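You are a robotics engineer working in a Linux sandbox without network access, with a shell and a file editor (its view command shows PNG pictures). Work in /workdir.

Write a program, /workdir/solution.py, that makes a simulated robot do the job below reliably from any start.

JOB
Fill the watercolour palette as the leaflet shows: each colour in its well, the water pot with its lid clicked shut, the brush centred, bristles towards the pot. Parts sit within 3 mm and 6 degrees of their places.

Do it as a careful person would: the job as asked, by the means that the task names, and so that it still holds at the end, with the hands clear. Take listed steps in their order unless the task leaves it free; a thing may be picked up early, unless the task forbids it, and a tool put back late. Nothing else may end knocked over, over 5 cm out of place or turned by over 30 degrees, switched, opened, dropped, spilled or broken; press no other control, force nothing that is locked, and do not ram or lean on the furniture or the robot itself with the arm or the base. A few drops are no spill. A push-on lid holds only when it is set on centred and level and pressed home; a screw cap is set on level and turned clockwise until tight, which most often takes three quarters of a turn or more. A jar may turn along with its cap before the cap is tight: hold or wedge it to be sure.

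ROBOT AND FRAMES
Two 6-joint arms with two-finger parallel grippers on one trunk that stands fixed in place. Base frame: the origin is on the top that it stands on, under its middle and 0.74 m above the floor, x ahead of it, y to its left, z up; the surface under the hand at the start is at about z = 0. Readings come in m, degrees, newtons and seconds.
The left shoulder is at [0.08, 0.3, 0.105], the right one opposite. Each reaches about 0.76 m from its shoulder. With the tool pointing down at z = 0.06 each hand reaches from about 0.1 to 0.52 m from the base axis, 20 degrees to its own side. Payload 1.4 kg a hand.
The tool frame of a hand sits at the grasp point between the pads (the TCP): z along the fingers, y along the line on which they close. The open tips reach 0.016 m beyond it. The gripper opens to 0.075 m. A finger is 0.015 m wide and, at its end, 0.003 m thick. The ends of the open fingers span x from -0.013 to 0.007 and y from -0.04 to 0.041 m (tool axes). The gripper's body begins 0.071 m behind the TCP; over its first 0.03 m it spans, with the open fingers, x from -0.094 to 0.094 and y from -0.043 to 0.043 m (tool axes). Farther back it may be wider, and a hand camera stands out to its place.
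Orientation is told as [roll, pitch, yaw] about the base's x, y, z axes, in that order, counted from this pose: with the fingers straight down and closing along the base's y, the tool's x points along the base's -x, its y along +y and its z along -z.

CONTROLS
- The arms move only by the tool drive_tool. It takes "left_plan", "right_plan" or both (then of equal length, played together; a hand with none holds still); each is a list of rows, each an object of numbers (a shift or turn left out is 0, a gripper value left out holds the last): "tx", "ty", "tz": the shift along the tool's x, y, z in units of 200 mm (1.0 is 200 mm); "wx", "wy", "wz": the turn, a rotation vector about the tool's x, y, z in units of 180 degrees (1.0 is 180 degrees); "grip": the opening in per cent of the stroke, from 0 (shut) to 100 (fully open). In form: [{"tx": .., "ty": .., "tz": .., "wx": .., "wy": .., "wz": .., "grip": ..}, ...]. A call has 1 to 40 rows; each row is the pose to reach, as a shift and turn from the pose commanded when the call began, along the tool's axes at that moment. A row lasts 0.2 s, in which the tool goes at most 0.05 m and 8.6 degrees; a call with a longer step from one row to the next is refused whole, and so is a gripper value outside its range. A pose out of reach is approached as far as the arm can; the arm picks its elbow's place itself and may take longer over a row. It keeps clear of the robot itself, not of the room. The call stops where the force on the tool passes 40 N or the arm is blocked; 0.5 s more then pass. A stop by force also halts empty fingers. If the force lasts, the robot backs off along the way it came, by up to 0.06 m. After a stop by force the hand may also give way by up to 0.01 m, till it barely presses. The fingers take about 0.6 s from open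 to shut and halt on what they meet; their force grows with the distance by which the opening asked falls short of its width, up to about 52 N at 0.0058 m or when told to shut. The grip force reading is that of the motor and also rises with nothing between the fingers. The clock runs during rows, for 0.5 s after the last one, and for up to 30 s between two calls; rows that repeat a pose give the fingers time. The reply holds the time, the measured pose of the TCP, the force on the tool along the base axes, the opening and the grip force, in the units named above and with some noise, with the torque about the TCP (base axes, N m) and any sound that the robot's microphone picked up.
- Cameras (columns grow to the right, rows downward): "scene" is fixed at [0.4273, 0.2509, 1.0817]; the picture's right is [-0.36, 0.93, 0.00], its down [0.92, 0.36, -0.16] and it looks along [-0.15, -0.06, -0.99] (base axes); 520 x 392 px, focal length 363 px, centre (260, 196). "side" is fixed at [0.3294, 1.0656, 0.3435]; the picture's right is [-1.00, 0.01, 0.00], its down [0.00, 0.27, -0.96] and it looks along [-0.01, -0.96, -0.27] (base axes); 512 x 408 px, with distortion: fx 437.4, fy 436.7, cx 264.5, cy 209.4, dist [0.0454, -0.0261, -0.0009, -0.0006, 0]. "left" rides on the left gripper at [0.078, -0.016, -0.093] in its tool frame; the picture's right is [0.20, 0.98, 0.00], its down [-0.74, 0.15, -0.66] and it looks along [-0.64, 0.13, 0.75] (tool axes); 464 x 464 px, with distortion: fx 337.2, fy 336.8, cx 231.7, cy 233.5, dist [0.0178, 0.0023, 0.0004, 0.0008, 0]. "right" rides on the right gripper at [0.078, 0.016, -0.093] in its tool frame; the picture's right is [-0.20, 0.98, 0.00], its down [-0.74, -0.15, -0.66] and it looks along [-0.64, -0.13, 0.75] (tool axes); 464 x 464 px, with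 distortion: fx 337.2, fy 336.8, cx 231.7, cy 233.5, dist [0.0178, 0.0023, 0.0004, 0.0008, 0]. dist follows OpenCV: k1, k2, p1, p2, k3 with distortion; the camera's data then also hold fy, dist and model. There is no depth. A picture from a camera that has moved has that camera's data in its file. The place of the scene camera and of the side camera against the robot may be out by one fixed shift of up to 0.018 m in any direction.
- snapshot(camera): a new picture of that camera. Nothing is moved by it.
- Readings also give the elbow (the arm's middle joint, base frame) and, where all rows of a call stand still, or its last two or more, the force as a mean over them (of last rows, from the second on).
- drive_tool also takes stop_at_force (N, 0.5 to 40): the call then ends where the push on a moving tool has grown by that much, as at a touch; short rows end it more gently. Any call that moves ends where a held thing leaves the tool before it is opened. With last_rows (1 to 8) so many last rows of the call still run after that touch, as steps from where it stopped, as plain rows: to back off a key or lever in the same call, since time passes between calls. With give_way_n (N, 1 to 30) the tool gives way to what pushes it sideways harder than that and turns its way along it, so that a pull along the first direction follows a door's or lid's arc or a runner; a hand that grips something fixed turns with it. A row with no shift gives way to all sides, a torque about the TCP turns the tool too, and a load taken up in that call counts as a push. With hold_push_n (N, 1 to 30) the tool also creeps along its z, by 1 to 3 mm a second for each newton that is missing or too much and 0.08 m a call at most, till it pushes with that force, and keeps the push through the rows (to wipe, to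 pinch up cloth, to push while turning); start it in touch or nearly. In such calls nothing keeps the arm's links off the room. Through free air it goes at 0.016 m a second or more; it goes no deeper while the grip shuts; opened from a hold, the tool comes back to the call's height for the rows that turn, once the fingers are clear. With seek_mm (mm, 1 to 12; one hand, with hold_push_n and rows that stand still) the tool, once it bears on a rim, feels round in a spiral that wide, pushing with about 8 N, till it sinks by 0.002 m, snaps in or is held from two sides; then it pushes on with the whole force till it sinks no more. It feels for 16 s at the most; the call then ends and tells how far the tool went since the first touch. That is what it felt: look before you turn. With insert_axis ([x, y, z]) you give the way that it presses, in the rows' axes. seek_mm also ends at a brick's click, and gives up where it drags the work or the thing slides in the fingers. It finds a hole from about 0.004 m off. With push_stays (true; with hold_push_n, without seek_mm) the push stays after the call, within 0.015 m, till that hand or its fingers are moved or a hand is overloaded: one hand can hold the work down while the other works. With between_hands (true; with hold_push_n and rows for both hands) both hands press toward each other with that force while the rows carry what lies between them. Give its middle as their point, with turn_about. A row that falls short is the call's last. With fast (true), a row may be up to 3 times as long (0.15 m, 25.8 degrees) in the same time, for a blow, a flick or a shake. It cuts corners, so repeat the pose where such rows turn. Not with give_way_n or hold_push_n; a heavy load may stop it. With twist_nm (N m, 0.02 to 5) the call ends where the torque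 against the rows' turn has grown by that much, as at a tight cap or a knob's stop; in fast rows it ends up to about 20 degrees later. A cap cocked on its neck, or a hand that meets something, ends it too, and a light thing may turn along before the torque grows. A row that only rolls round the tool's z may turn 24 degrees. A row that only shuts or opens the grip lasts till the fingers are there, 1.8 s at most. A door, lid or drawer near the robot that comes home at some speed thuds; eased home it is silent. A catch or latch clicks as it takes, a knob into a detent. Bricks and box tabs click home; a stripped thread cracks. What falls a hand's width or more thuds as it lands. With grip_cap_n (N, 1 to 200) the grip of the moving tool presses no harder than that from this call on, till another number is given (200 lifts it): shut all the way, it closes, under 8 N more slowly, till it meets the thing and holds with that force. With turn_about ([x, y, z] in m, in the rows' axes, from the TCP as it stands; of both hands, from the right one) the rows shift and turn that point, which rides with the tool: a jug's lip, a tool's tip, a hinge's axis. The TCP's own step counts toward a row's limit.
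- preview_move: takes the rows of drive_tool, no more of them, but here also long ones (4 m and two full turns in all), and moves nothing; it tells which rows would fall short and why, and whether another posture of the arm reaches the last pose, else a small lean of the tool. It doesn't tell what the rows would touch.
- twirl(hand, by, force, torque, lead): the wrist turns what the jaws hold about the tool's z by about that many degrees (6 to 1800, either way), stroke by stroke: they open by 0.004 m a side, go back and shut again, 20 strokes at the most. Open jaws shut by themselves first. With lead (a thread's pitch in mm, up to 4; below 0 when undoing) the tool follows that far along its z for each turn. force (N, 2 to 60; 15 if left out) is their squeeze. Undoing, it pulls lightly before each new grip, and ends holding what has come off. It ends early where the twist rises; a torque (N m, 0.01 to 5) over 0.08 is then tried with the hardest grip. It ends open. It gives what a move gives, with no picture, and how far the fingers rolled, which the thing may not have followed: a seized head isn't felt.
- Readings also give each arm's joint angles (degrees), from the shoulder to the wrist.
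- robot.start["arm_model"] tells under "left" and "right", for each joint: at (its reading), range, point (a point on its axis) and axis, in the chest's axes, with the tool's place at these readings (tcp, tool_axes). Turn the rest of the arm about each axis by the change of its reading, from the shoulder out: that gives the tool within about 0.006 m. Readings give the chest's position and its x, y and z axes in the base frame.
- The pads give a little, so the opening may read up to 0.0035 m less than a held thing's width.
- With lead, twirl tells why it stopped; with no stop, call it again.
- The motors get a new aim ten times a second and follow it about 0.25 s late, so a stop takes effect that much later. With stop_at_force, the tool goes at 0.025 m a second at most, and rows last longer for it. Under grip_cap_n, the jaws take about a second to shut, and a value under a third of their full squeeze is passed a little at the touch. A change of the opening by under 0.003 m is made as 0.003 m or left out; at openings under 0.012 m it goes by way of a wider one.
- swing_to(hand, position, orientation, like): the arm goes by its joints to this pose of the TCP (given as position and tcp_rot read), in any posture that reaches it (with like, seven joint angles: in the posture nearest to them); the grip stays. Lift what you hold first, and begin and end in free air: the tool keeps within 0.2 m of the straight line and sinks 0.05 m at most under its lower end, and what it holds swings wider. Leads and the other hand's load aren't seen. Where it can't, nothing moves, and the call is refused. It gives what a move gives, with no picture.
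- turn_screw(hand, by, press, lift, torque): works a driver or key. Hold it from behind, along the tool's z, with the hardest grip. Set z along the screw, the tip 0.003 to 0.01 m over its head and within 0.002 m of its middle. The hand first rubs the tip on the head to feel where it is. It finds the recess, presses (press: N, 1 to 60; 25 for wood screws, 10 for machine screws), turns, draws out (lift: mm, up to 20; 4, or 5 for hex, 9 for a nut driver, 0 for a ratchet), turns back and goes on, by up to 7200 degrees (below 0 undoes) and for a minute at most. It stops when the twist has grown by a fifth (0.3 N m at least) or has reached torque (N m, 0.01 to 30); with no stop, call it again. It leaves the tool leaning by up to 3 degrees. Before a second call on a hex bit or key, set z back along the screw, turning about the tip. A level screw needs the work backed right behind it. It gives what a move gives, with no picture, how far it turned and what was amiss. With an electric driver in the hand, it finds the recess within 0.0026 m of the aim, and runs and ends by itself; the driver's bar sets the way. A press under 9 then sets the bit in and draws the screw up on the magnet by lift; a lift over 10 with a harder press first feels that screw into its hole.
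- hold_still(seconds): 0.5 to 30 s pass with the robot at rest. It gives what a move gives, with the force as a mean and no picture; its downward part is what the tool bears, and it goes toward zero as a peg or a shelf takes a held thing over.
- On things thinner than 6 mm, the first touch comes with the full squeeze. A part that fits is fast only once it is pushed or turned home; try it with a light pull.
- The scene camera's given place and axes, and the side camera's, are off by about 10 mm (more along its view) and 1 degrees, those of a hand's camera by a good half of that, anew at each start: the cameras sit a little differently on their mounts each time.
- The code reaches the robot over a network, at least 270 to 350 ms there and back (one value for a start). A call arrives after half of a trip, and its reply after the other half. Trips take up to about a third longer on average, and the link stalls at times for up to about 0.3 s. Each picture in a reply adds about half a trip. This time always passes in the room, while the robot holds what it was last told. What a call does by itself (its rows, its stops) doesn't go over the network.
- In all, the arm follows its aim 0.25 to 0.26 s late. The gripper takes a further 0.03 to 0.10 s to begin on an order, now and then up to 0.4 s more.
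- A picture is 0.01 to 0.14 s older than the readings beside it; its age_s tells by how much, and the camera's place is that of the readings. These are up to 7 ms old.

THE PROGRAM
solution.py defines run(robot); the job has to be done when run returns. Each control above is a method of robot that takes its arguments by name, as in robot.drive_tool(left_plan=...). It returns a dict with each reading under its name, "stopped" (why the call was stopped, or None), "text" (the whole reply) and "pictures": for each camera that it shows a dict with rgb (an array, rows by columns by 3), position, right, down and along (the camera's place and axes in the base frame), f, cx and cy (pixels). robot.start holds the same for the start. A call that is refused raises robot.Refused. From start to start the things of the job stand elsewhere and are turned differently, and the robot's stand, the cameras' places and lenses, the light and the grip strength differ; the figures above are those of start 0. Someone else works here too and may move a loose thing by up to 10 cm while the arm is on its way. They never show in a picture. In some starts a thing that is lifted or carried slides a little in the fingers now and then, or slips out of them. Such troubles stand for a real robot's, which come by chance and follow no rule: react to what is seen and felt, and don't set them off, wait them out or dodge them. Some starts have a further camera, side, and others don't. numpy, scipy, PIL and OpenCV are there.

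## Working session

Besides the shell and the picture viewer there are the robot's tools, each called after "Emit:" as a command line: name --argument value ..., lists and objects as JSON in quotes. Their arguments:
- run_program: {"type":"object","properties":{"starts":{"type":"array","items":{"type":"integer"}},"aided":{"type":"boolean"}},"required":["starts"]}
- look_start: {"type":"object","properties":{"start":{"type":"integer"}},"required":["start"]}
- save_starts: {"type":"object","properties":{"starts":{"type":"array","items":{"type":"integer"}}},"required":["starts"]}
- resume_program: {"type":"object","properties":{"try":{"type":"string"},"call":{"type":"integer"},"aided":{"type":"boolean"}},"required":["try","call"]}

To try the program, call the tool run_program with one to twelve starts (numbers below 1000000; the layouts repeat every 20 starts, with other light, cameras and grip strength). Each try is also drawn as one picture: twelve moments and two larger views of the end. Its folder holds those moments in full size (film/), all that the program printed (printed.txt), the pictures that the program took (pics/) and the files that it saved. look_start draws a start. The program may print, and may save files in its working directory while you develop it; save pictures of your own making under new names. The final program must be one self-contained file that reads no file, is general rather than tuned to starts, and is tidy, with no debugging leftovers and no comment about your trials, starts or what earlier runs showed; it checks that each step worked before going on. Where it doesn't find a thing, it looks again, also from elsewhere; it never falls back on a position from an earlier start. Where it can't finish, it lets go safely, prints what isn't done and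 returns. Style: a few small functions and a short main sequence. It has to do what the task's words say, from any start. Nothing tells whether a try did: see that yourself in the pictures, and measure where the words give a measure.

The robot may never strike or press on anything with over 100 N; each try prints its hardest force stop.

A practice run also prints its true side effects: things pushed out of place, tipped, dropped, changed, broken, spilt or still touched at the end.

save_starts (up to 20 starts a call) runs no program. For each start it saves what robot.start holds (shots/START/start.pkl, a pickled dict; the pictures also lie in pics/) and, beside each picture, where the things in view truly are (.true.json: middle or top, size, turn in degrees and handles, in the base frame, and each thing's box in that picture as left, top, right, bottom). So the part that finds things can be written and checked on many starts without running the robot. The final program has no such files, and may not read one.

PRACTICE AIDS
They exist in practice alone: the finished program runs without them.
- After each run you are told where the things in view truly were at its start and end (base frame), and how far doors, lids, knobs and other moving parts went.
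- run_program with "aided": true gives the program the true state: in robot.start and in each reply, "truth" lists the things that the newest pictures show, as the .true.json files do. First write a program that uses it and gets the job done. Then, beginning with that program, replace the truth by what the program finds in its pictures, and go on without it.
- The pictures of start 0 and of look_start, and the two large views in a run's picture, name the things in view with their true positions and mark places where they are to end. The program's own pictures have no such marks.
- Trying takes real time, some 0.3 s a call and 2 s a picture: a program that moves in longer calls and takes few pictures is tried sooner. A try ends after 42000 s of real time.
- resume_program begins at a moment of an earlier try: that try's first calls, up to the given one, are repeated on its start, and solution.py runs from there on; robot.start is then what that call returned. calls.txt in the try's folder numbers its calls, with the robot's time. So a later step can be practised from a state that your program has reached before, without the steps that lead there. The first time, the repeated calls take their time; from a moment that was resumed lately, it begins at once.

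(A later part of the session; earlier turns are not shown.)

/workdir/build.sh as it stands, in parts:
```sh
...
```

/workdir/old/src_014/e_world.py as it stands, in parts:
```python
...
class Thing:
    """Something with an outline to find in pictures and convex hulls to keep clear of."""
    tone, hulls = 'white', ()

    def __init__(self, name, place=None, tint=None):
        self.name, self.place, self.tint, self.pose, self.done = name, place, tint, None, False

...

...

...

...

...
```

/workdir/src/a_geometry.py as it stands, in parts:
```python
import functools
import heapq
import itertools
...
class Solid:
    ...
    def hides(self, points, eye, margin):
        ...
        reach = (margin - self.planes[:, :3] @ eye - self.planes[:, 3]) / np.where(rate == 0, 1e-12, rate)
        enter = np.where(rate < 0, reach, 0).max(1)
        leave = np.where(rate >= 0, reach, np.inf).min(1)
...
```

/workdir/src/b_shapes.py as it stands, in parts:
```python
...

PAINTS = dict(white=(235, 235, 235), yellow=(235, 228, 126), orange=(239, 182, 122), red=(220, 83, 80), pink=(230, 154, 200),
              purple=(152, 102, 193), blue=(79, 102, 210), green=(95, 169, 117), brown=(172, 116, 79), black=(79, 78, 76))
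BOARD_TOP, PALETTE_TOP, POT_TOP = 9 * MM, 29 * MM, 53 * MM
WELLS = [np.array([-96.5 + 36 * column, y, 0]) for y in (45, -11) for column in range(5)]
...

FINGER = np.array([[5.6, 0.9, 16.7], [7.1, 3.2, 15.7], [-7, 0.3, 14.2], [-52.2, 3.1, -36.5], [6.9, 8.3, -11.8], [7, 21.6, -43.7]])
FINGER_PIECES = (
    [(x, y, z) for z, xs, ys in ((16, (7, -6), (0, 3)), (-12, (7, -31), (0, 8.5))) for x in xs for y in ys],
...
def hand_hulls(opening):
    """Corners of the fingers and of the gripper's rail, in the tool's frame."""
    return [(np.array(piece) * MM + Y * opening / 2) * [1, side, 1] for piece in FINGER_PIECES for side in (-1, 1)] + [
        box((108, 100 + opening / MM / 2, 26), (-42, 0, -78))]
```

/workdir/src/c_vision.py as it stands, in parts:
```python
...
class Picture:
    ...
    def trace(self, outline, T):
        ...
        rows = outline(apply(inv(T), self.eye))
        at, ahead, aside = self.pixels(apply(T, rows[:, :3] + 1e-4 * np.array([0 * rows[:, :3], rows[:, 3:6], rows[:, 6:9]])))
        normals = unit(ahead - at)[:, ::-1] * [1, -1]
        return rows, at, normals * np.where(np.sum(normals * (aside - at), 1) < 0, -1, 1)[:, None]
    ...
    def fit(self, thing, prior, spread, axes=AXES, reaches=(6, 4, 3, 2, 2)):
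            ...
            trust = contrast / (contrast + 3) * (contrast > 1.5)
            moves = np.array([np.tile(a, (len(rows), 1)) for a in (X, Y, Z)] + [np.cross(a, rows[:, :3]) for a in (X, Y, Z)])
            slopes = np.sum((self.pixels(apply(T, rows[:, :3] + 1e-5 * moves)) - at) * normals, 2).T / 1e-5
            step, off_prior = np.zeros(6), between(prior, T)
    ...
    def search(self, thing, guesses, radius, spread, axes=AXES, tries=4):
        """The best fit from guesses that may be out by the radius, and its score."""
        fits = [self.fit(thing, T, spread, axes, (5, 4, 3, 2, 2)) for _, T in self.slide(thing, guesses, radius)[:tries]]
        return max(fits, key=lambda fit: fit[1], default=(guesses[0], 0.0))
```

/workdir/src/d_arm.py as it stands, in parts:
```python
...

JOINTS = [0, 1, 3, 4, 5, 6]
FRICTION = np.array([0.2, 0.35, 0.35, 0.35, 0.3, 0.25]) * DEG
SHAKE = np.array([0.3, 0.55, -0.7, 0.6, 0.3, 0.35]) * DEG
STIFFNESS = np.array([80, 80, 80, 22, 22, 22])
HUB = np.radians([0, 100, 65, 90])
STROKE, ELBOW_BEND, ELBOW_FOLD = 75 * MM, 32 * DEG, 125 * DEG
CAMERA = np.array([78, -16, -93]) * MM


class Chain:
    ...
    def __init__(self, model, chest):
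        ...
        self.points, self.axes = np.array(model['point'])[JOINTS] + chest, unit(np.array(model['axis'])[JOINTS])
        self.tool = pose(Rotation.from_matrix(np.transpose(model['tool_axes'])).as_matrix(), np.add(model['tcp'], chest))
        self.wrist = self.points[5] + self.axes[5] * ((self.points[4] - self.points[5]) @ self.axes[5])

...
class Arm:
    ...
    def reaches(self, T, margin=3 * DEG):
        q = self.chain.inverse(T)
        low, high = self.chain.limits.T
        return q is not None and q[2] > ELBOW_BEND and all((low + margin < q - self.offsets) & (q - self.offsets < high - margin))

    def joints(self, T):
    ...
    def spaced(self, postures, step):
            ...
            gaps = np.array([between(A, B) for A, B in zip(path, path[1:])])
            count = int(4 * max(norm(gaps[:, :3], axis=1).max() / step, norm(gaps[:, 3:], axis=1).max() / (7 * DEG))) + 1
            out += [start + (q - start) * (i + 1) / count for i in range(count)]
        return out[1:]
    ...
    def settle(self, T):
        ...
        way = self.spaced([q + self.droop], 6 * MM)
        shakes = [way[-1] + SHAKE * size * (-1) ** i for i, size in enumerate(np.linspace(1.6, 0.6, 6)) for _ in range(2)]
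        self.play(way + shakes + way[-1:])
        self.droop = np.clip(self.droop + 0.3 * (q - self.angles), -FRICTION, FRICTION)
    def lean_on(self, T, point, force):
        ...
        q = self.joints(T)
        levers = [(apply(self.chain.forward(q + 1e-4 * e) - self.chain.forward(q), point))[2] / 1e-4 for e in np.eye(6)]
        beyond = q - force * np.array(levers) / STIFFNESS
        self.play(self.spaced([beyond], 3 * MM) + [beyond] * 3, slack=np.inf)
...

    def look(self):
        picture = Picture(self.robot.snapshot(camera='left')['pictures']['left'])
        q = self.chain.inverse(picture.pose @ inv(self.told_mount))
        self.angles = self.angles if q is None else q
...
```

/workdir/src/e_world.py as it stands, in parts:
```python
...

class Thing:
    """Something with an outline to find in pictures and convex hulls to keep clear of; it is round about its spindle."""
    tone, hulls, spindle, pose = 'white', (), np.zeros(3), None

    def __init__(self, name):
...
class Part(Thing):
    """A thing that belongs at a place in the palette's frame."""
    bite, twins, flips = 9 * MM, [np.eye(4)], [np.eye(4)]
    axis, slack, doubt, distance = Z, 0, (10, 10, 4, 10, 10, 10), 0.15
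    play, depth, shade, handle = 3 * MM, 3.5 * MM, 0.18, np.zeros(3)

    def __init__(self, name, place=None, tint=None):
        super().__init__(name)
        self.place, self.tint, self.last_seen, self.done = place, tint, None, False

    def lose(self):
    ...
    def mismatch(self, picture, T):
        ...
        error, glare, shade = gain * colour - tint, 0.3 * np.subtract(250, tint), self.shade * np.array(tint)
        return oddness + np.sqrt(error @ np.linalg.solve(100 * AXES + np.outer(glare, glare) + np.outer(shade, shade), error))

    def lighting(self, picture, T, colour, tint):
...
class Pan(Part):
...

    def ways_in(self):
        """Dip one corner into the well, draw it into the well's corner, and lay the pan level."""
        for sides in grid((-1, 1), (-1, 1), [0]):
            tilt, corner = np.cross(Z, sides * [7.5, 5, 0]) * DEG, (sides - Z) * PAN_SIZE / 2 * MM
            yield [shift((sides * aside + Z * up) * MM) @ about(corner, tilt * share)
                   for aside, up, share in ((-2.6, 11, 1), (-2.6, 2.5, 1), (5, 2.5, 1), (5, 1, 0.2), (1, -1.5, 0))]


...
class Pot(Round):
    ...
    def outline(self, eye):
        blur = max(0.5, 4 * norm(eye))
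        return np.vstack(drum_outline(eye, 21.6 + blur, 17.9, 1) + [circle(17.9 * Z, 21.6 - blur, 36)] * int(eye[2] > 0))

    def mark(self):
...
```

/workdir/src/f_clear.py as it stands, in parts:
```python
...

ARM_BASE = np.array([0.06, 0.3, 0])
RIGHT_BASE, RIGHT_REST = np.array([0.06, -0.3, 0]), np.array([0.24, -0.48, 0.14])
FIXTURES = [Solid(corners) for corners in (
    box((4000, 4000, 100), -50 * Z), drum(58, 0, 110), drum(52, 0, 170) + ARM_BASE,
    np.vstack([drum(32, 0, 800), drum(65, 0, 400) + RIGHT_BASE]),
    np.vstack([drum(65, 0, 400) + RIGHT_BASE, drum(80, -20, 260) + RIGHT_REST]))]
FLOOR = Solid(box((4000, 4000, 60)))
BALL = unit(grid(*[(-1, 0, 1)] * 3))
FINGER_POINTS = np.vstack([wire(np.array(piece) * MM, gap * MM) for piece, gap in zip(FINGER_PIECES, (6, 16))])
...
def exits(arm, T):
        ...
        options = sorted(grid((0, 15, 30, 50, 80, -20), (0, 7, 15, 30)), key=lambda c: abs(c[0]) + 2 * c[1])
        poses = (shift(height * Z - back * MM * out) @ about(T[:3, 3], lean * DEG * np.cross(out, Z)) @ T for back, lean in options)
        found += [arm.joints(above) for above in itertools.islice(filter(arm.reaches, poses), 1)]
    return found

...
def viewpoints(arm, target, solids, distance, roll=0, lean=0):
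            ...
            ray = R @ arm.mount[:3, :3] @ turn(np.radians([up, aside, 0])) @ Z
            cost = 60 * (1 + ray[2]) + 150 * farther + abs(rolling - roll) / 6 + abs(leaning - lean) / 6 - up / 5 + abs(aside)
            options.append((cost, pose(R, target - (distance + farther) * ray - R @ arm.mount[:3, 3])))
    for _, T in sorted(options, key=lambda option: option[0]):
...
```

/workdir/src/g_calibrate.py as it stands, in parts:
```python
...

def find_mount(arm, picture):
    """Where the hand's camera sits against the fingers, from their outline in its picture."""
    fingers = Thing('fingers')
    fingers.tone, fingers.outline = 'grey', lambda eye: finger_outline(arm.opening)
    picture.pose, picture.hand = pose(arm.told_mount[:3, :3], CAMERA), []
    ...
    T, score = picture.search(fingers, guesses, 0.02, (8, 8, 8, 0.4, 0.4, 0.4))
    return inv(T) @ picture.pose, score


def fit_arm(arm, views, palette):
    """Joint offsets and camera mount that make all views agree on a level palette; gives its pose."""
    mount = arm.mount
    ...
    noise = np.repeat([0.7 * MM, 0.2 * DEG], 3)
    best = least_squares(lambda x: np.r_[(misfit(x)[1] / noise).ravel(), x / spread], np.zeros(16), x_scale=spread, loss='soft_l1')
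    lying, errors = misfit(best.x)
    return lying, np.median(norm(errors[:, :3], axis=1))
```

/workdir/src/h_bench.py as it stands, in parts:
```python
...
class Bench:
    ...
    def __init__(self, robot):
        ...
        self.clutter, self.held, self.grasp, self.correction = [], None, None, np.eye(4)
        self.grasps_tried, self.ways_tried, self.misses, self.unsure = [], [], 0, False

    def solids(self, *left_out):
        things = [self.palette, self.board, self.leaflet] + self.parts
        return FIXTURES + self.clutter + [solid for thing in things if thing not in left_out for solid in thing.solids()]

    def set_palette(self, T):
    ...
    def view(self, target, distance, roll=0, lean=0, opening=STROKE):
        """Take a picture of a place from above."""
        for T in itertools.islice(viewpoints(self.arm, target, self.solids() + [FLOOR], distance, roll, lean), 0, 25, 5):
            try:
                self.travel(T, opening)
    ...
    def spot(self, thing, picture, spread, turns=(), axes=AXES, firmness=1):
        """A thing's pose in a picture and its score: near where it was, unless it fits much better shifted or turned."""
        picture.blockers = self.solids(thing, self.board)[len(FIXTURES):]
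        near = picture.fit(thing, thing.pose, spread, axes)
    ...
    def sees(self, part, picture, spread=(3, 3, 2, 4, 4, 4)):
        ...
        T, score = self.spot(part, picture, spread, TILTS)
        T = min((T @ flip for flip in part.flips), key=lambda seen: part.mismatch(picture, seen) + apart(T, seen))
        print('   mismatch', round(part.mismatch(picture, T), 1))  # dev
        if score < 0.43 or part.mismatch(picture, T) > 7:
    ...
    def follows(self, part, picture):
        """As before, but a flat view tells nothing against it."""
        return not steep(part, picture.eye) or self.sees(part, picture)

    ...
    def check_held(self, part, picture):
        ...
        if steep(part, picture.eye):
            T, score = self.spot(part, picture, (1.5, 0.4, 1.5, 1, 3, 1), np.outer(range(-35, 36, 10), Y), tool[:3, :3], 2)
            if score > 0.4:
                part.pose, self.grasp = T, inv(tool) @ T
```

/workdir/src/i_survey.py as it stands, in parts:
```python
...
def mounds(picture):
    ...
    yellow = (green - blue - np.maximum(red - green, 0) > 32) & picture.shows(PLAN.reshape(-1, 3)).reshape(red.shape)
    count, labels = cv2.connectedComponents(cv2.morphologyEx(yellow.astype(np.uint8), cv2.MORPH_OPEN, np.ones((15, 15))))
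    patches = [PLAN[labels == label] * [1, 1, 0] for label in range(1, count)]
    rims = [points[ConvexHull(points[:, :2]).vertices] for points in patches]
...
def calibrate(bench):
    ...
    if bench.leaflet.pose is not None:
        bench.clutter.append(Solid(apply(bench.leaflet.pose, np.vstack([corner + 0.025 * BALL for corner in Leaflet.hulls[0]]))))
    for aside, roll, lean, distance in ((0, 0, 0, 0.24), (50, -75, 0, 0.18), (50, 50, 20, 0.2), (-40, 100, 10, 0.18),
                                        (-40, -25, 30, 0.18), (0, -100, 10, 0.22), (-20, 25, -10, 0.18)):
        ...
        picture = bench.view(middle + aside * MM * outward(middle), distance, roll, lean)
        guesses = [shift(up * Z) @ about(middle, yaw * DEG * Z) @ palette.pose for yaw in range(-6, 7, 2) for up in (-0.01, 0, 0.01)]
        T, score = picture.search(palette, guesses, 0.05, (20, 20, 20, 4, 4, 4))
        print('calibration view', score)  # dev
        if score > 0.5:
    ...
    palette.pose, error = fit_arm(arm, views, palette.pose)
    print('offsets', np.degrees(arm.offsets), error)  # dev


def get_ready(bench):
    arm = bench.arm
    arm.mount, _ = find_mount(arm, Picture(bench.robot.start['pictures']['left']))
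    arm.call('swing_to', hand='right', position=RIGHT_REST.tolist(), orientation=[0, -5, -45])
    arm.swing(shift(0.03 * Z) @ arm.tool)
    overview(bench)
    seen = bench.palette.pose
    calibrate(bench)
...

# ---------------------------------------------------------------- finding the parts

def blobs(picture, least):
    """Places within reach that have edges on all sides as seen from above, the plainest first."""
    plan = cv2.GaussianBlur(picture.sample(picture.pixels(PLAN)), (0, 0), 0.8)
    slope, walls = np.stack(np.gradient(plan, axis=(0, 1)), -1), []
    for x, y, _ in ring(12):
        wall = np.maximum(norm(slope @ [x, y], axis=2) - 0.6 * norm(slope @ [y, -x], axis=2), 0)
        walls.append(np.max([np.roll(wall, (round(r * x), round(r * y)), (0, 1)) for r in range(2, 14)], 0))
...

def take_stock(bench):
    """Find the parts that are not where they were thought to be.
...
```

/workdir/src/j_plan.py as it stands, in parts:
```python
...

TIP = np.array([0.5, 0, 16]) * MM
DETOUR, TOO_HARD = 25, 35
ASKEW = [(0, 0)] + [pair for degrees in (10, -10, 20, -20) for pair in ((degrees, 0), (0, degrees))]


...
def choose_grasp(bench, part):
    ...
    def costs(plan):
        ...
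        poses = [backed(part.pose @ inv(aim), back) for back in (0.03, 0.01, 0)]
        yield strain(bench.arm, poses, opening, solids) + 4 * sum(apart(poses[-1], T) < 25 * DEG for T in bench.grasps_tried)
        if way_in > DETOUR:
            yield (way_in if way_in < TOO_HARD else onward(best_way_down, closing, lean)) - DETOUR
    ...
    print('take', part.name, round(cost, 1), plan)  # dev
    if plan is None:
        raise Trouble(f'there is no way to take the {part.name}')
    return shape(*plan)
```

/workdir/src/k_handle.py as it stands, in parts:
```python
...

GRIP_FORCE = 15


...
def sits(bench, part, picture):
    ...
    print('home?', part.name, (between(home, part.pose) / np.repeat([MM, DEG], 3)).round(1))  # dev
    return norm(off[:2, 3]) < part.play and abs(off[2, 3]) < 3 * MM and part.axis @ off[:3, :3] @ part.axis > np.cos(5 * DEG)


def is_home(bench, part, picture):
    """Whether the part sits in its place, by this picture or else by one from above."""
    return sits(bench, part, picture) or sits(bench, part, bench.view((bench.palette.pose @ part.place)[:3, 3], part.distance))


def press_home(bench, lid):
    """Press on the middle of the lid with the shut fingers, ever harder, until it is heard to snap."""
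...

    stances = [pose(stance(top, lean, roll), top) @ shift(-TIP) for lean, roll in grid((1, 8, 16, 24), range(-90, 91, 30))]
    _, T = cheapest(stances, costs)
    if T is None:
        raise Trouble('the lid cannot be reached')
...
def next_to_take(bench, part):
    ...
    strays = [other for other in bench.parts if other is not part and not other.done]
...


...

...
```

```bash
cd /workdir && python3 - <<'EOF'
def sub(p,*pairs):
    p='src/'+p; s=open(p).read()
    for a,b in pairs:
        assert s.count(a)==1,(p,a,s.count(a))
        s=s.replace(a,b)
    open(p,'w').write(s)

sub('a_geometry.py',('import functools\n','''"""Fill the watercolour palette: ten pans, the water pot, its lid and the brush.

The fixed camera finds the large things and tells where parts may lie. The left hand's camera tells
the parts apart and guides every grasp and every insertion, by fitting their outlines to its pictures.
The right arm only moves out of the way. Sizes are in metres and radians unless they say otherwise.
"""
import functools
'''),
('''        enter = np.where''','''        enter = np.where'''))

sub('b_shapes.py',
('''PAINTS = dict(white=(235, 235, 235), yellow=(235, 228, 126), orange=(239, 182, 122), red=(220, 83, 80), pink=(230, 154, 200),
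              purple=(152, 102, 193), blue=(79, 102, 210), green=(95, 169, 117), brown=(172, 116, 79), black=(79, 78, 76))
''','''# The paints in the order of their wells, which lie in two rows in the palette's frame.
PAINTS = dict(white=(235, 235, 235), yellow=(235, 228, 126), orange=(239, 182, 122), red=(220, 83, 80),
              pink=(230, 154, 200), purple=(152, 102, 193), blue=(79, 102, 210), green=(95, 169, 117),
              brown=(172, 116, 79), black=(79, 78, 76))
'''),
('''FINGER = np.array([[5.6, 0.9, 16.7], [7.1, 3.2, 15.7], [-7, 0.3, 14.2], [-52.2, 3.1, -36.5], [6.9, 8.3, -11.8], [7, 21.6, -43.7]])
''','''# A shut finger in the tool's frame: the corners that its camera sees, and two convex pieces that hold it.
FINGER = np.array([[5.6, 0.9, 16.7], [7.1, 3.2, 15.7], [-7, 0.3, 14.2],
                   [-52.2, 3.1, -36.5], [6.9, 8.3, -11.8], [7, 21.6, -43.7]])
'''),
('''    return [(np.array(piece) * MM + Y * opening / 2) * [1, side, 1] for piece in FINGER_PIECES for side in (-1, 1)] + [
        box((108, 100 + opening / MM / 2, 26), (-42, 0, -78))]
''','''    finger = [np.array(piece) * MM + Y * opening / 2 for piece in FINGER_PIECES]
    rail = box((108, 100 + opening / MM / 2, 26), (-42, 0, -78))
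    return [piece * [1, side, 1] for piece in finger for side in (-1, 1)] + [rail]
'''))

sub('c_vision.py',
('''        at, ahead, aside = self.pixels(apply(T, rows[:, :3] + 1e-4 * np.array([0 * rows[:, :3], rows[:, 3:6], rows[:, 6:9]])))
''','''        steps = 1e-4 * np.array([0 * rows[:, :3], rows[:, 3:6], rows[:, 6:9]])
        at, ahead, aside = self.pixels(apply(T, rows[:, :3] + steps))
'''),
('''            moves = np.array([np.tile(a, (len(rows), 1)) for a in (X, Y, Z)] + [np.cross(a, rows[:, :3]) for a in (X, Y, Z)])
''','''            moves = np.array([np.tile(a, (len(rows), 1)) for a in AXES] + [np.cross(a, rows[:, :3]) for a in AXES])
'''),
('''        fits = [self.fit(thing, T, spread, axes, (5, 4, 3, 2, 2)) for _, T in self.slide(thing, guesses, radius)[:tries]]
''','''        best = self.slide(thing, guesses, radius)[:tries]
        fits = [self.fit(thing, T, spread, axes, (5, 4, 3, 2, 2)) for _, T in best]
'''))

sub('d_arm.py',
('''JOINTS = [0, 1, 3, 4, 5, 6]
FRICTION = np.array([0.2, 0.35, 0.35, 0.35, 0.3, 0.25]) * DEG
SHAKE = np.array([0.3, 0.55, -0.7, 0.6, 0.3, 0.35]) * DEG
STIFFNESS = np.array([80, 80, 80, 22, 22, 22])
HUB = np.radians([0, 100, 65, 90])
STROKE, ELBOW_BEND, ELBOW_FOLD = 75 * MM, 32 * DEG, 125 * DEG
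CAMERA = np.array([78, -16, -93]) * MM
''','''JOINTS = [0, 1, 3, 4, 5, 6]  # which of the seven readings belong to real joints
FRICTION = np.array([0.2, 0.35, 0.35, 0.35, 0.3, 0.25]) * DEG  # how far each joint stays behind its aim
SHAKE = np.array([0.3, 0.55, -0.7, 0.6, 0.3, 0.35]) * DEG  # a wobble that frees the joints but hardly moves the tool
STIFFNESS = np.array([80, 80, 80, 22, 22, 22])  # N m per radian
HUB = np.radians([0, 100, 65, 90])  # the middle joints in a high posture to pass through
STROKE, ELBOW_BEND, ELBOW_FOLD = 75 * MM, 32 * DEG, 125 * DEG
CAMERA = np.array([78, -16, -93]) * MM
'''),
('''        self.tool = pose(Rotation.from_matrix(np.transpose(model['tool_axes'])).as_matrix(), np.add(model['tcp'], chest))
''','''        tool_axes = Rotation.from_matrix(np.transpose(model['tool_axes']))
        self.tool = pose(tool_axes.as_matrix(), np.add(model['tcp'], chest))
'''),
('''        low, high = self.chain.limits.T
        return q is not None and q[2] > ELBOW_BEND and all((low + margin < q - self.offsets) & (q - self.offsets < high - margin))
''','''        low, high = self.chain.limits.T + self.offsets
        return q is not None and q[2] > ELBOW_BEND and all((low + margin < q) & (q < high - margin))
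'''),
('''            count = int(4 * max(norm(gaps[:, :3], axis=1).max() / step, norm(gaps[:, 3:], axis=1).max() / (7 * DEG))) + 1
''','''            count = int(4 * (norm(gaps.reshape(4, 2, 3), axis=2) / [step, 7 * DEG]).max()) + 1
'''),
('''        shakes = [way[-1] + SHAKE * size * (-1) ** i for i, size in enumerate(np.linspace(1.6, 0.6, 6)) for _ in range(2)]
''','''        shakes = [way[-1] + SHAKE * size for size in np.repeat([1.6, -1.4, 1.2, -1, 0.8, -0.6], 2)]
'''),
('''        levers = [(apply(self.chain.forward(q + 1e-4 * e) - self.chain.forward(q), point))[2] / 1e-4 for e in np.eye(6)]
''','''        levers = [apply(self.chain.forward(q + 1e-4 * e) - self.chain.forward(q), point)[2] / 1e-4 for e in np.eye(6)]
'''),
('''    def look(self):
''','''    def look(self):
        """A picture from the hand's camera, with the camera's true pose."""
'''))

sub('e_world.py',
('''    """Something with an outline to find in pictures and convex hulls to keep clear of; it is round about its spindle."""
    tone, hulls, spindle, pose = 'white', (), np.zeros(3), None
''','''    """Something with an outline to find in pictures and convex hulls to keep clear of."""
    tone, hulls, pose = 'white', (), None
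    spindle = np.zeros(3)  # the axis about which it is round, if any
'''),
('''    """A thing that belongs at a place in the palette's frame."""
    bite, twins, flips = 9 * MM, [np.eye(4)], [np.eye(4)]
    axis, slack, doubt, distance = Z, 0, (10, 10, 4, 10, 10, 10), 0.15
    play, depth, shade, handle = 3 * MM, 3.5 * MM, 0.18, np.zeros(3)
''','''    """A thing that belongs at a place in the palette's frame."""
    twins = [np.eye(4)]  # turns that leave it as it was
    flips = [np.eye(4)]  # turns that leave only its shape as it was
    handle, bite = np.zeros(3), 9 * MM  # where it is taken, and how far down the fingers go
    distance, shade = 0.15, 0.18  # how far off to look at it, and how much its brightness varies
    slack, doubt = 0, (10, 10, 4, 10, 10, 10)  # how far a first guess of its pose may be out
    depth = 3.5 * MM  # how far over its seat it may still be when it is let go
    axis, play = Z, 3 * MM  # which of its axes must line up with its place, and how far aside it may sit
'''),
('''        return oddness + np.sqrt(error @ np.linalg.solve(100 * AXES + np.outer(glare, glare) + np.outer(shade, shade), error))
''','''        scatter = 100 * AXES + np.outer(glare, glare) + np.outer(shade, shade)
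        return oddness + np.sqrt(error @ np.linalg.solve(scatter, error))
'''),
('''        return np.vstack(drum_outline(eye, 21.6 + blur, 17.9, 1) + [circle(17.9 * Z, 21.6 - blur, 36)] * int(eye[2] > 0))
''','''        inside = [circle(17.9 * Z, 21.6 - blur, 36)] * int(eye[2] > 0)
        return np.vstack(drum_outline(eye, 21.6 + blur, 17.9, 1) + inside)
'''),
('''    def ways_in(self):
        for side in ring(4):
            tilt, edge_point = np.cross(Z, side) * 6 * DEG, (22 * side - 18 * Z) * MM
            yield [shift((side * aside + Z * up) * MM) @ about(edge_point, tilt * share)
                   for aside, up, share in ((-2.5, 15, 1), (-2.5, 6.5, 1), (5, 6.5, 1), (5, 3, 0.2), (1, 0, 0), (0, -5, 0))]
''','''    def ways_in(self):
        """Dip one side of its foot into the well, draw it against the wall, and stand the pot up."""
        for side in ring(4):
            yield tilted_way(side, 22 * side - 18 * Z, np.cross(Z, side) * 6,
                             [(-2.5, 15, 1), (-2.5, 6.5, 1), (5, 6.5, 1), (5, 3, 0.2), (1, 0, 0), (0, -5, 0)])
'''),
('''    def ways_in(self):
        for side in ring(4):
            tilt, edge_point = np.cross(Z, side) * 12 * DEG, (23 * side - 6 * Z) * MM
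            yield [shift((side * aside + Z * up) * MM) @ about(edge_point, tilt * share)
                   for aside, up, share in ((4, 14, 1), (4, 0, 1), (-6, 0, 1), (-6, -1, 0.4), (-3, -3, 0), (0, -1, 0))]
''','''    def ways_in(self):
        """Hook one side of its skirt over the pot's rim, and lay the lid level."""
        for side in ring(4):
            yield tilted_way(side, 23 * side - 6 * Z, np.cross(Z, side) * 12,
                             [(4, 14, 1), (4, 0, 1), (-6, 0, 1), (-6, -1, 0.4), (-3, -3, 0), (0, -1, 0)])
'''),
('''            tilt, corner = np.cross(Z, sides * [7.5, 5, 0]) * DEG, (sides - Z) * PAN_SIZE / 2 * MM
            yield [shift((sides * aside + Z * up) * MM) @ about(corner, tilt * share)
                   for aside, up, share in ((-2.6, 11, 1), (-2.6, 2.5, 1), (5, 2.5, 1), (5, 1, 0.2), (1, -1.5, 0))]
''','''            yield tilted_way(sides, (sides - Z) * PAN_SIZE / 2, np.cross(Z, sides * [7.5, 5, 0]),
                             [(-2.6, 11, 1), (-2.6, 2.5, 1), (5, 2.5, 1), (5, 1, 0.2), (1, -1.5, 0)])
'''),
('''class Thing:
''','''def tilted_way(side, pivot, tilt, steps):
    """Poses that are shifted to one side and up (mm), and turned about a pivot by a share of a tilt (degrees)."""
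    return [shift((side * aside + Z * up) * MM) @ about(pivot * MM, tilt * share * DEG) for aside, up, share in steps]


class Thing:
'''))

sub('f_clear.py',
('''        poses = (shift(height * Z - back * MM * out) @ about(T[:3, 3], lean * DEG * np.cross(out, Z)) @ T for back, lean in options)
''','''        poses = (shift(height * Z - back * MM * out) @ about(T[:3, 3], lean * DEG * np.cross(out, Z)) @ T
                 for back, lean in options)
'''),
('''            cost = 60 * (1 + ray[2]) + 150 * farther + abs(rolling - roll) / 6 + abs(leaning - lean) / 6 - up / 5 + abs(aside)
''','''            unwished = abs(rolling - roll) + abs(leaning - lean)
            cost = 60 * (1 + ray[2]) + 150 * farther + unwished / 6 - up / 5 + abs(aside)
'''),
('''ARM_BASE = np.array([0.06, 0.3, 0])
RIGHT_BASE, RIGHT_REST = np.array([0.06, -0.3, 0]), np.array([0.24, -0.48, 0.14])
FIXTURES''','''ARM_BASE = np.array([0.06, 0.3, 0])
RIGHT_BASE, RIGHT_REST = np.array([0.06, -0.3, 0]), np.array([0.24, -0.48, 0.14])
# The table, the trunk, the left arm's base and the right arm at rest.
FIXTURES'''),
('''FLOOR = Solid(box((4000, 4000, 60)))
''','''FLOOR = Solid(box((4000, 4000, 60)))  # the layer in which parts may lie unseen
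'''))

sub('g_calibrate.py',
('''def find_mount(arm, picture):
    """Where the hand's camera sits against the fingers, from their outline in its picture."""
    fingers = Thing('fingers')
''','''def find_mount(arm):
    """Where the hand's camera sits against the fingers, from their outline in its picture."""
    picture, fingers = arm.look(), Thing('fingers')
'''),
('''    return inv(T) @ picture.pose, score
''','''    print('offsets mount', score)  # dev
    if score < 0.5:
        raise Trouble('the hand does not see its fingers well enough')
    return inv(T) @ picture.pose
'''),
('''gives its pose."""''','''gives its pose and the misfit."""'''),
('''    best = least_squares(lambda x: np.r_[(misfit(x)[1] / noise).ravel(), x / spread], np.zeros(16), x_scale=spread, loss='soft_l1')
''','''    best = least_squares(lambda x: np.r_[(misfit(x)[1] / noise).ravel(), x / spread], np.zeros(16),
                         x_scale=spread, loss='soft_l1')
'''))

sub('h_bench.py',
('''        return FIXTURES + self.clutter + [solid for thing in things if thing not in left_out for solid in thing.solids()]
''','''        solids = [solid for thing in things if thing not in left_out for solid in thing.solids()]
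        return FIXTURES + self.clutter + solids
'''),
('''        for T in itertools.islice(viewpoints(self.arm, target, self.solids() + [FLOOR], distance, roll, lean), 0, 25, 5):
''','''        poses = viewpoints(self.arm, target, self.solids() + [FLOOR], distance, roll, lean)
        for T in itertools.islice(poses, 0, 25, 5):
'''),
('''        """A thing's pose in a picture and its score: near where it was, unless it fits much better shifted or turned."""
''','''        """A thing's pose in a picture and its score: near where it was, unless it fits much better elsewhere."""
'''),
('''        T = min((T @ flip for flip in part.flips), key=lambda seen: part.mismatch(picture, seen) + apart(T, seen))
''','''        T = T @ min(part.flips, key=lambda flip: part.mismatch(picture, T @ flip) + apart(flip, np.eye(4)))
'''),
('''        """As before, but a flat view tells nothing against it."""
''','''        """Whether a part may still lie where it is thought to; a flat view tells nothing against that."""
'''),
('''            T, score = self.spot(part, picture, (1.5, 0.4, 1.5, 1, 3, 1), np.outer(range(-35, 36, 10), Y), tool[:3, :3], 2)
''','''            swivels = np.outer(range(-35, 36, 10), Y)
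            T, score = self.spot(part, picture, (1.5, 0.4, 1.5, 1, 3, 1), swivels, tool[:3, :3], firmness=2)
'''),
('''        self.grasps_tried, self.ways_tried, self.misses, self.unsure = [], [], 0, False
''','''        self.grasps_tried, self.ways_tried, self.misses = [], [], 0
        self.unsure = False  # whether things need to be looked over anew
'''))

s=open('src/i_survey.py').read()
old=s[s.index('def take_stock'):]
sub('i_survey.py',
('''    count, labels = cv2.connectedComponents(cv2.morphologyEx(yellow.astype(np.uint8), cv2.MORPH_OPEN, np.ones((15, 15))))
''','''    large = cv2.morphologyEx(yellow.astype(np.uint8), cv2.MORPH_OPEN, np.ones((15, 15)))
    count, labels = cv2.connectedComponents(large)
'''),
('''        bench.clutter.append(Solid(apply(bench.leaflet.pose, np.vstack([corner + 0.025 * BALL for corner in Leaflet.hulls[0]]))))
''','''        padded = np.vstack([corner + 0.025 * BALL for corner in Leaflet.hulls[0]])
        bench.clutter.append(Solid(apply(bench.leaflet.pose, padded)))
'''),
('''        guesses = [shift(up * Z) @ about(middle, yaw * DEG * Z) @ palette.pose for yaw in range(-6, 7, 2) for up in (-0.01, 0, 0.01)]
''','''        guesses = [shift(up * Z) @ about(middle, yaw * DEG * Z) @ palette.pose
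                   for yaw, up in grid(range(-6, 7, 2), (-0.01, 0, 0.01))]
'''),
('''error)  # dev
''','''error)  # dev
    if error > 4 * MM:
        raise Trouble('the views of the palette do not agree')
'''),
('''    arm = bench.arm
    arm.mount, _ = find_mount(arm, Picture(bench.robot.start['pictures']['left']))
''','''    """Park the right arm, find the large things, and line up the two cameras and the left arm."""
    arm = bench.arm
'''),
('''    arm.swing(shift(0.03 * Z) @ arm.tool)
''','''    arm.swing(shift(0.03 * Z) @ arm.tool)
    arm.mount = find_mount(arm)
'''),
('''# ---------------------------------------------------------------- finding the parts

''','''# ---------------------------------------------------------------- finding the parts

TABLE = grid(np.arange(0.03, 0.75, 0.05), np.arange(-0.3, 0.75, 0.05), [0.015])
PROBES = [(Pan('white pan'), 0.88), (Pan('pan'), 1), (Pot('pot'), 1), (Lid('lid'), 1), (Brush('brush'), 1)]
UNLIKE = 13  # the cost from which on a sighting is not taken for a part


'''),
(old,'''class Search:
    """A search with the hand's camera for all parts but some known ones."""

    def __init__(self, bench, scene, known):
        self.bench, self.scene, self.known, self.found, self.costs = bench, scene, known, [], {}
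        self.wanted = [part for part in bench.parts if part not in known]
        for part in self.wanted:
            part.lose()

    def look_at(self, target, roll):
        """Look round a place; gives a test of what other places that picture has shown well."""
        try:
            picture = self.bench.view(target, 0.17, roll)
        except Trouble:
            return lambda p: False
        picture.blockers = self.scene.blockers
        near = [p for p in [target] + blobs(picture, 14) if norm(p - picture.eye) < 0.3]
        self.found += [(part, T, cost) for part, T, cost in sightings(self.bench, picture, self.scene, near, self.wanted)
                       if all(norm(T[:3, 3] - other.pose[:3, 3]) > 0.011 for other in self.known)]
        self.costs = match(self.found, self.wanted)
        return lambda p: norm(p - picture.eye) < 0.23 and picture.shows(p + 0.03 * ring(4)).all()

    def comb(self, points, roll, limit):
        """Look at one place after another until all parts are found for less than a cost."""
        while True:
            sure = self.known + [part for part, cost in self.costs.items() if cost < limit]
            points = [p for p in points if not any(part.covers(p) for part in sure)]
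            if not points or len(sure) == len(self.bench.parts):
                return
            shown = self.look_at(points[0], roll)
            points = [p for p in points[1:] if not shown(p)]


def take_stock(bench):
    """Find the parts that are not where they were thought to be.

    Look first where they were last seen, then where the fixed camera shows something, then everywhere.
    """
    scene = overview(bench)
    if bench.held:
        return
    board, = bench.board.solids()
    hints = [p for p in blobs(scene, 10) if board.distance(p) < 0.25][:30]
    everywhere = [p for p in TABLE if 0.1 < norm(p - ARM_BASE) < 0.67 and board.distance(p) < 0.2]
    search = Search(bench, scene, [part for part in bench.parts if part.done or any(map(part.covers, hints))])
    for part in search.wanted:
        if part.last_seen is not None and search.costs.get(part, UNLIKE) > 8:
            search.look_at(part.last_seen, 0)
    search.comb(hints, 0, 8)
    search.comb(hints, 70, 10.5)
    search.comb(sorted(everywhere, key=board.distance), -40, UNLIKE)
    print('stock', {part.name: round(float(cost), 1) for part, cost in search.costs.items()})  # dev
'''))

sub('j_plan.py',
('''TIP = np.array([0.5, 0, 16]) * MM
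DETOUR, TOO_HARD = 25, 35
''','''TIP = np.array([0.5, 0, 16]) * MM
DETOUR = 25  # the cost of setting a part down and taking it anew
TOO_HARD = 35  # the cost from which on a way in is not tried
'''),
('''        yield strain(bench.arm, poses, opening, solids) + 4 * sum(apart(poses[-1], T) < 25 * DEG for T in bench.grasps_tried)
''','''        failed = sum(apart(poses[-1], T) < 25 * DEG for T in bench.grasps_tried)
        yield strain(bench.arm, poses, opening, solids) + 4 * failed
'''),
('''    if plan is None:
        raise Trouble(f'there is no way''','''    if cost == np.inf:
        raise Trouble(f'there is no way'''))

sub('k_handle.py',
('''    return norm(off[:2, 3]) < part.play and abs(off[2, 3]) < 3 * MM and part.axis @ off[:3, :3] @ part.axis > np.cos(5 * DEG)
''','''    aligned = part.axis @ off[:3, :3] @ part.axis > np.cos(5 * DEG)
    return aligned and norm(off[:2, 3]) < part.play and abs(off[2, 3]) < 3 * MM
'''),
('''    return sits(bench, part, picture) or sits(bench, part, bench.view((bench.palette.pose @ part.place)[:3, 3], part.distance))
''','''    place = apply(bench.palette.pose, part.place[:3, 3])
    return sits(bench, part, picture) or sits(bench, part, bench.view(place, part.distance))
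'''),
('''    stances = [pose(stance(top, lean, roll), top) @ shift(-TIP) for lean, roll in grid((1, 8, 16, 24), range(-90, 91, 30))]
    _, T = cheapest(stances, costs)
''','''    stances = [stance(top, lean, roll) for lean, roll in grid((1, 8, 16, 24), range(-90, 91, 30))]
    _, T = cheapest([pose(R, top) @ shift(-TIP) for R in stances], costs)
'''),
('''    return next((other for other in strays if any(solid.distance(place).min() < 2 * MM for solid in other.solids())), part)
''','''    in_the_way = (other for other in strays for solid in other.solids() if solid.distance(place).min() < 2 * MM)
    return next(in_the_way, part)
'''),
('''GRIP_FORCE = 15
''','''GRIP_FORCE = 15  # N
'''),
('''def press_home(bench, lid):''','''def press_home(bench, lid):'''),
('''def works(step''','''# ---------------------------------------------------------------- the job

def works(step'''))
EOF
./build.sh; awk 'length>120{print FNR": "length}' solution.py; wc -l solution.py; cat t45.py; grep -n "FakeRobot" -l *.py
```

```text
1174: 121
1568 solution.py
from t20 import *
CALLS=[0]
def allows(arm,poses): CALLS[0]+=1; return True
Arm.allows=allows
import builtins
def quiet(f,*a):
    buf=io.StringIO()
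    with contextlib.redirect_stdout(buf): r=f(*a)
    return r,buf.getvalue()
if __name__=='__main__':
  for s in eval(sys.argv[1]):
    b=layout(s); out=[]; t0=time.time(); CALLS[0]=0
    for p in b.parts:
        txt=''
        for k in range(4):
            try: (aim,g,o),say=quiet(choose_grasp,b,p)
            except Trouble: txt+='NONE'; break
            cost=float(say.split('(')[0].split()[-1]); plan=eval(say[say.index('('):])
            b.held=p
            c,path=best_way_in(b,p,g); txt+=f'{cost:.0f}'+(f'L{plan[1]}' if abs(plan[1])>20 else '')+(f'y{plan[2][0]}' if plan[2][0] else '')+(f't{plan[2][1]}' if plan[2][1] else '')+'^'*(plan[3]>0)+{20:'',14:"'",9:'"'}[plan[4]]
            if c<TOO_HARD: break
            c,T=best_way_down(b,p,g); la=p.lands(T[2,:3]); txt+=f'>[{np.degrees(np.arccos(T[2,2])):.0f},{np.degrees(la):.0f}]'
            if la<0.1: T=level(np.r_[T[:2,3],0.009+p.extent(Z)/2],heading(T[:,1])-np.pi/2)
            elif la<2: n=p.shape.planes[np.argmax(p.shape.planes[:,:3]@T[2,:3]/p.shape.planes[:,3]),:3]; v=T[:3,:3]@n; T=about(T[:3,3],np.cross(v,-Z))@T; T[2,3]=0.009+p.extent(n)/2
            p.pose=T
        b.held=None
        out+=[f'{p.name[:3]}:{txt}']*(len(txt)>1); p.done=True; b.set_palette(b.palette.pose)
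    print(s,' '.join(out),round(time.time()-t0),'s',CALLS[0],flush=True)
lib.py
t11.py
t12.py
t13.py
t15.py
t2.py
t20.py
t22.py
t32.py
t43.py
t47.py
t55.py
t8.py
```

```bash
cd /workdir && python3 - <<'EOF'
p='src/i_survey.py'; s=open(p).read()
a='''        self.found += [(part, T, cost) for part, T, cost in sightings(self.bench, picture, self.scene, near, self.wanted)
                       if all(norm(T[:3, 3] - other.pose[:3, 3]) > 0.011 for other in self.known)]
'''
b='''        for part, T, cost in sightings(self.bench, picture, self.scene, near, self.wanted):
            if all(norm(T[:3, 3] - other.pose[:3, 3]) > 0.011 for other in self.known):
                self.found.append((part, T, cost))
'''
assert a in s; open(p,'w').write(s.replace(a,b))
EOF
time python3 t45.py '[0,7]'; cat > t56.py <<'EOF'
import subprocess,numpy as np,glob
def ns(d):
    g={}; exec(''.join(open(f).read() for f in sorted(glob.glob(d+'/[a-y]_*.py'))),g); return g
A,B=ns('old/src_019b'),ns('src')
for a,b in zip(A['all_parts'](),B['all_parts']()): print(a.name,np.abs(np.array(a.paths)-np.array(b.paths)).max(),end='; ')
print(np.abs(np.vstack(A['hand_hulls'](0.03))-np.vstack(B['hand_hulls'](0.03))).max())
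EOF
python3 t56.py; ./build.sh dev.py x8.py; cp -r src old/src_020
```

```text
0 yel:47L-50>[40,0]1 ora:6y-10 red:45L-45y-10>[45,0]0 gre:11y20 bro:9y10 bla:33t-20" 30 s 48
7 yel:41L-35>[35,0]1 ora:19t20 bro:67L-30>[100,90]48t10>[45,0]1 41 s 122
white pan 3.469446951953614e-18; yellow pan 3.469446951953614e-18; orange pan 3.469446951953614e-18; red pan 3.469446951953614e-18; pink pan 3.469446951953614e-18; purple pan 3.469446951953614e-18; blue pan 3.469446951953614e-18; green pan 3.469446951953614e-18; brown pan 3.469446951953614e-18; black pan 3.469446951953614e-18; water pot 6.018531076210112e-36; lid 3.0814879110195774e-33; brush 0.0; 0.0
real	1m13.200s
user	1m13.542s
sys	0m0.176s
```

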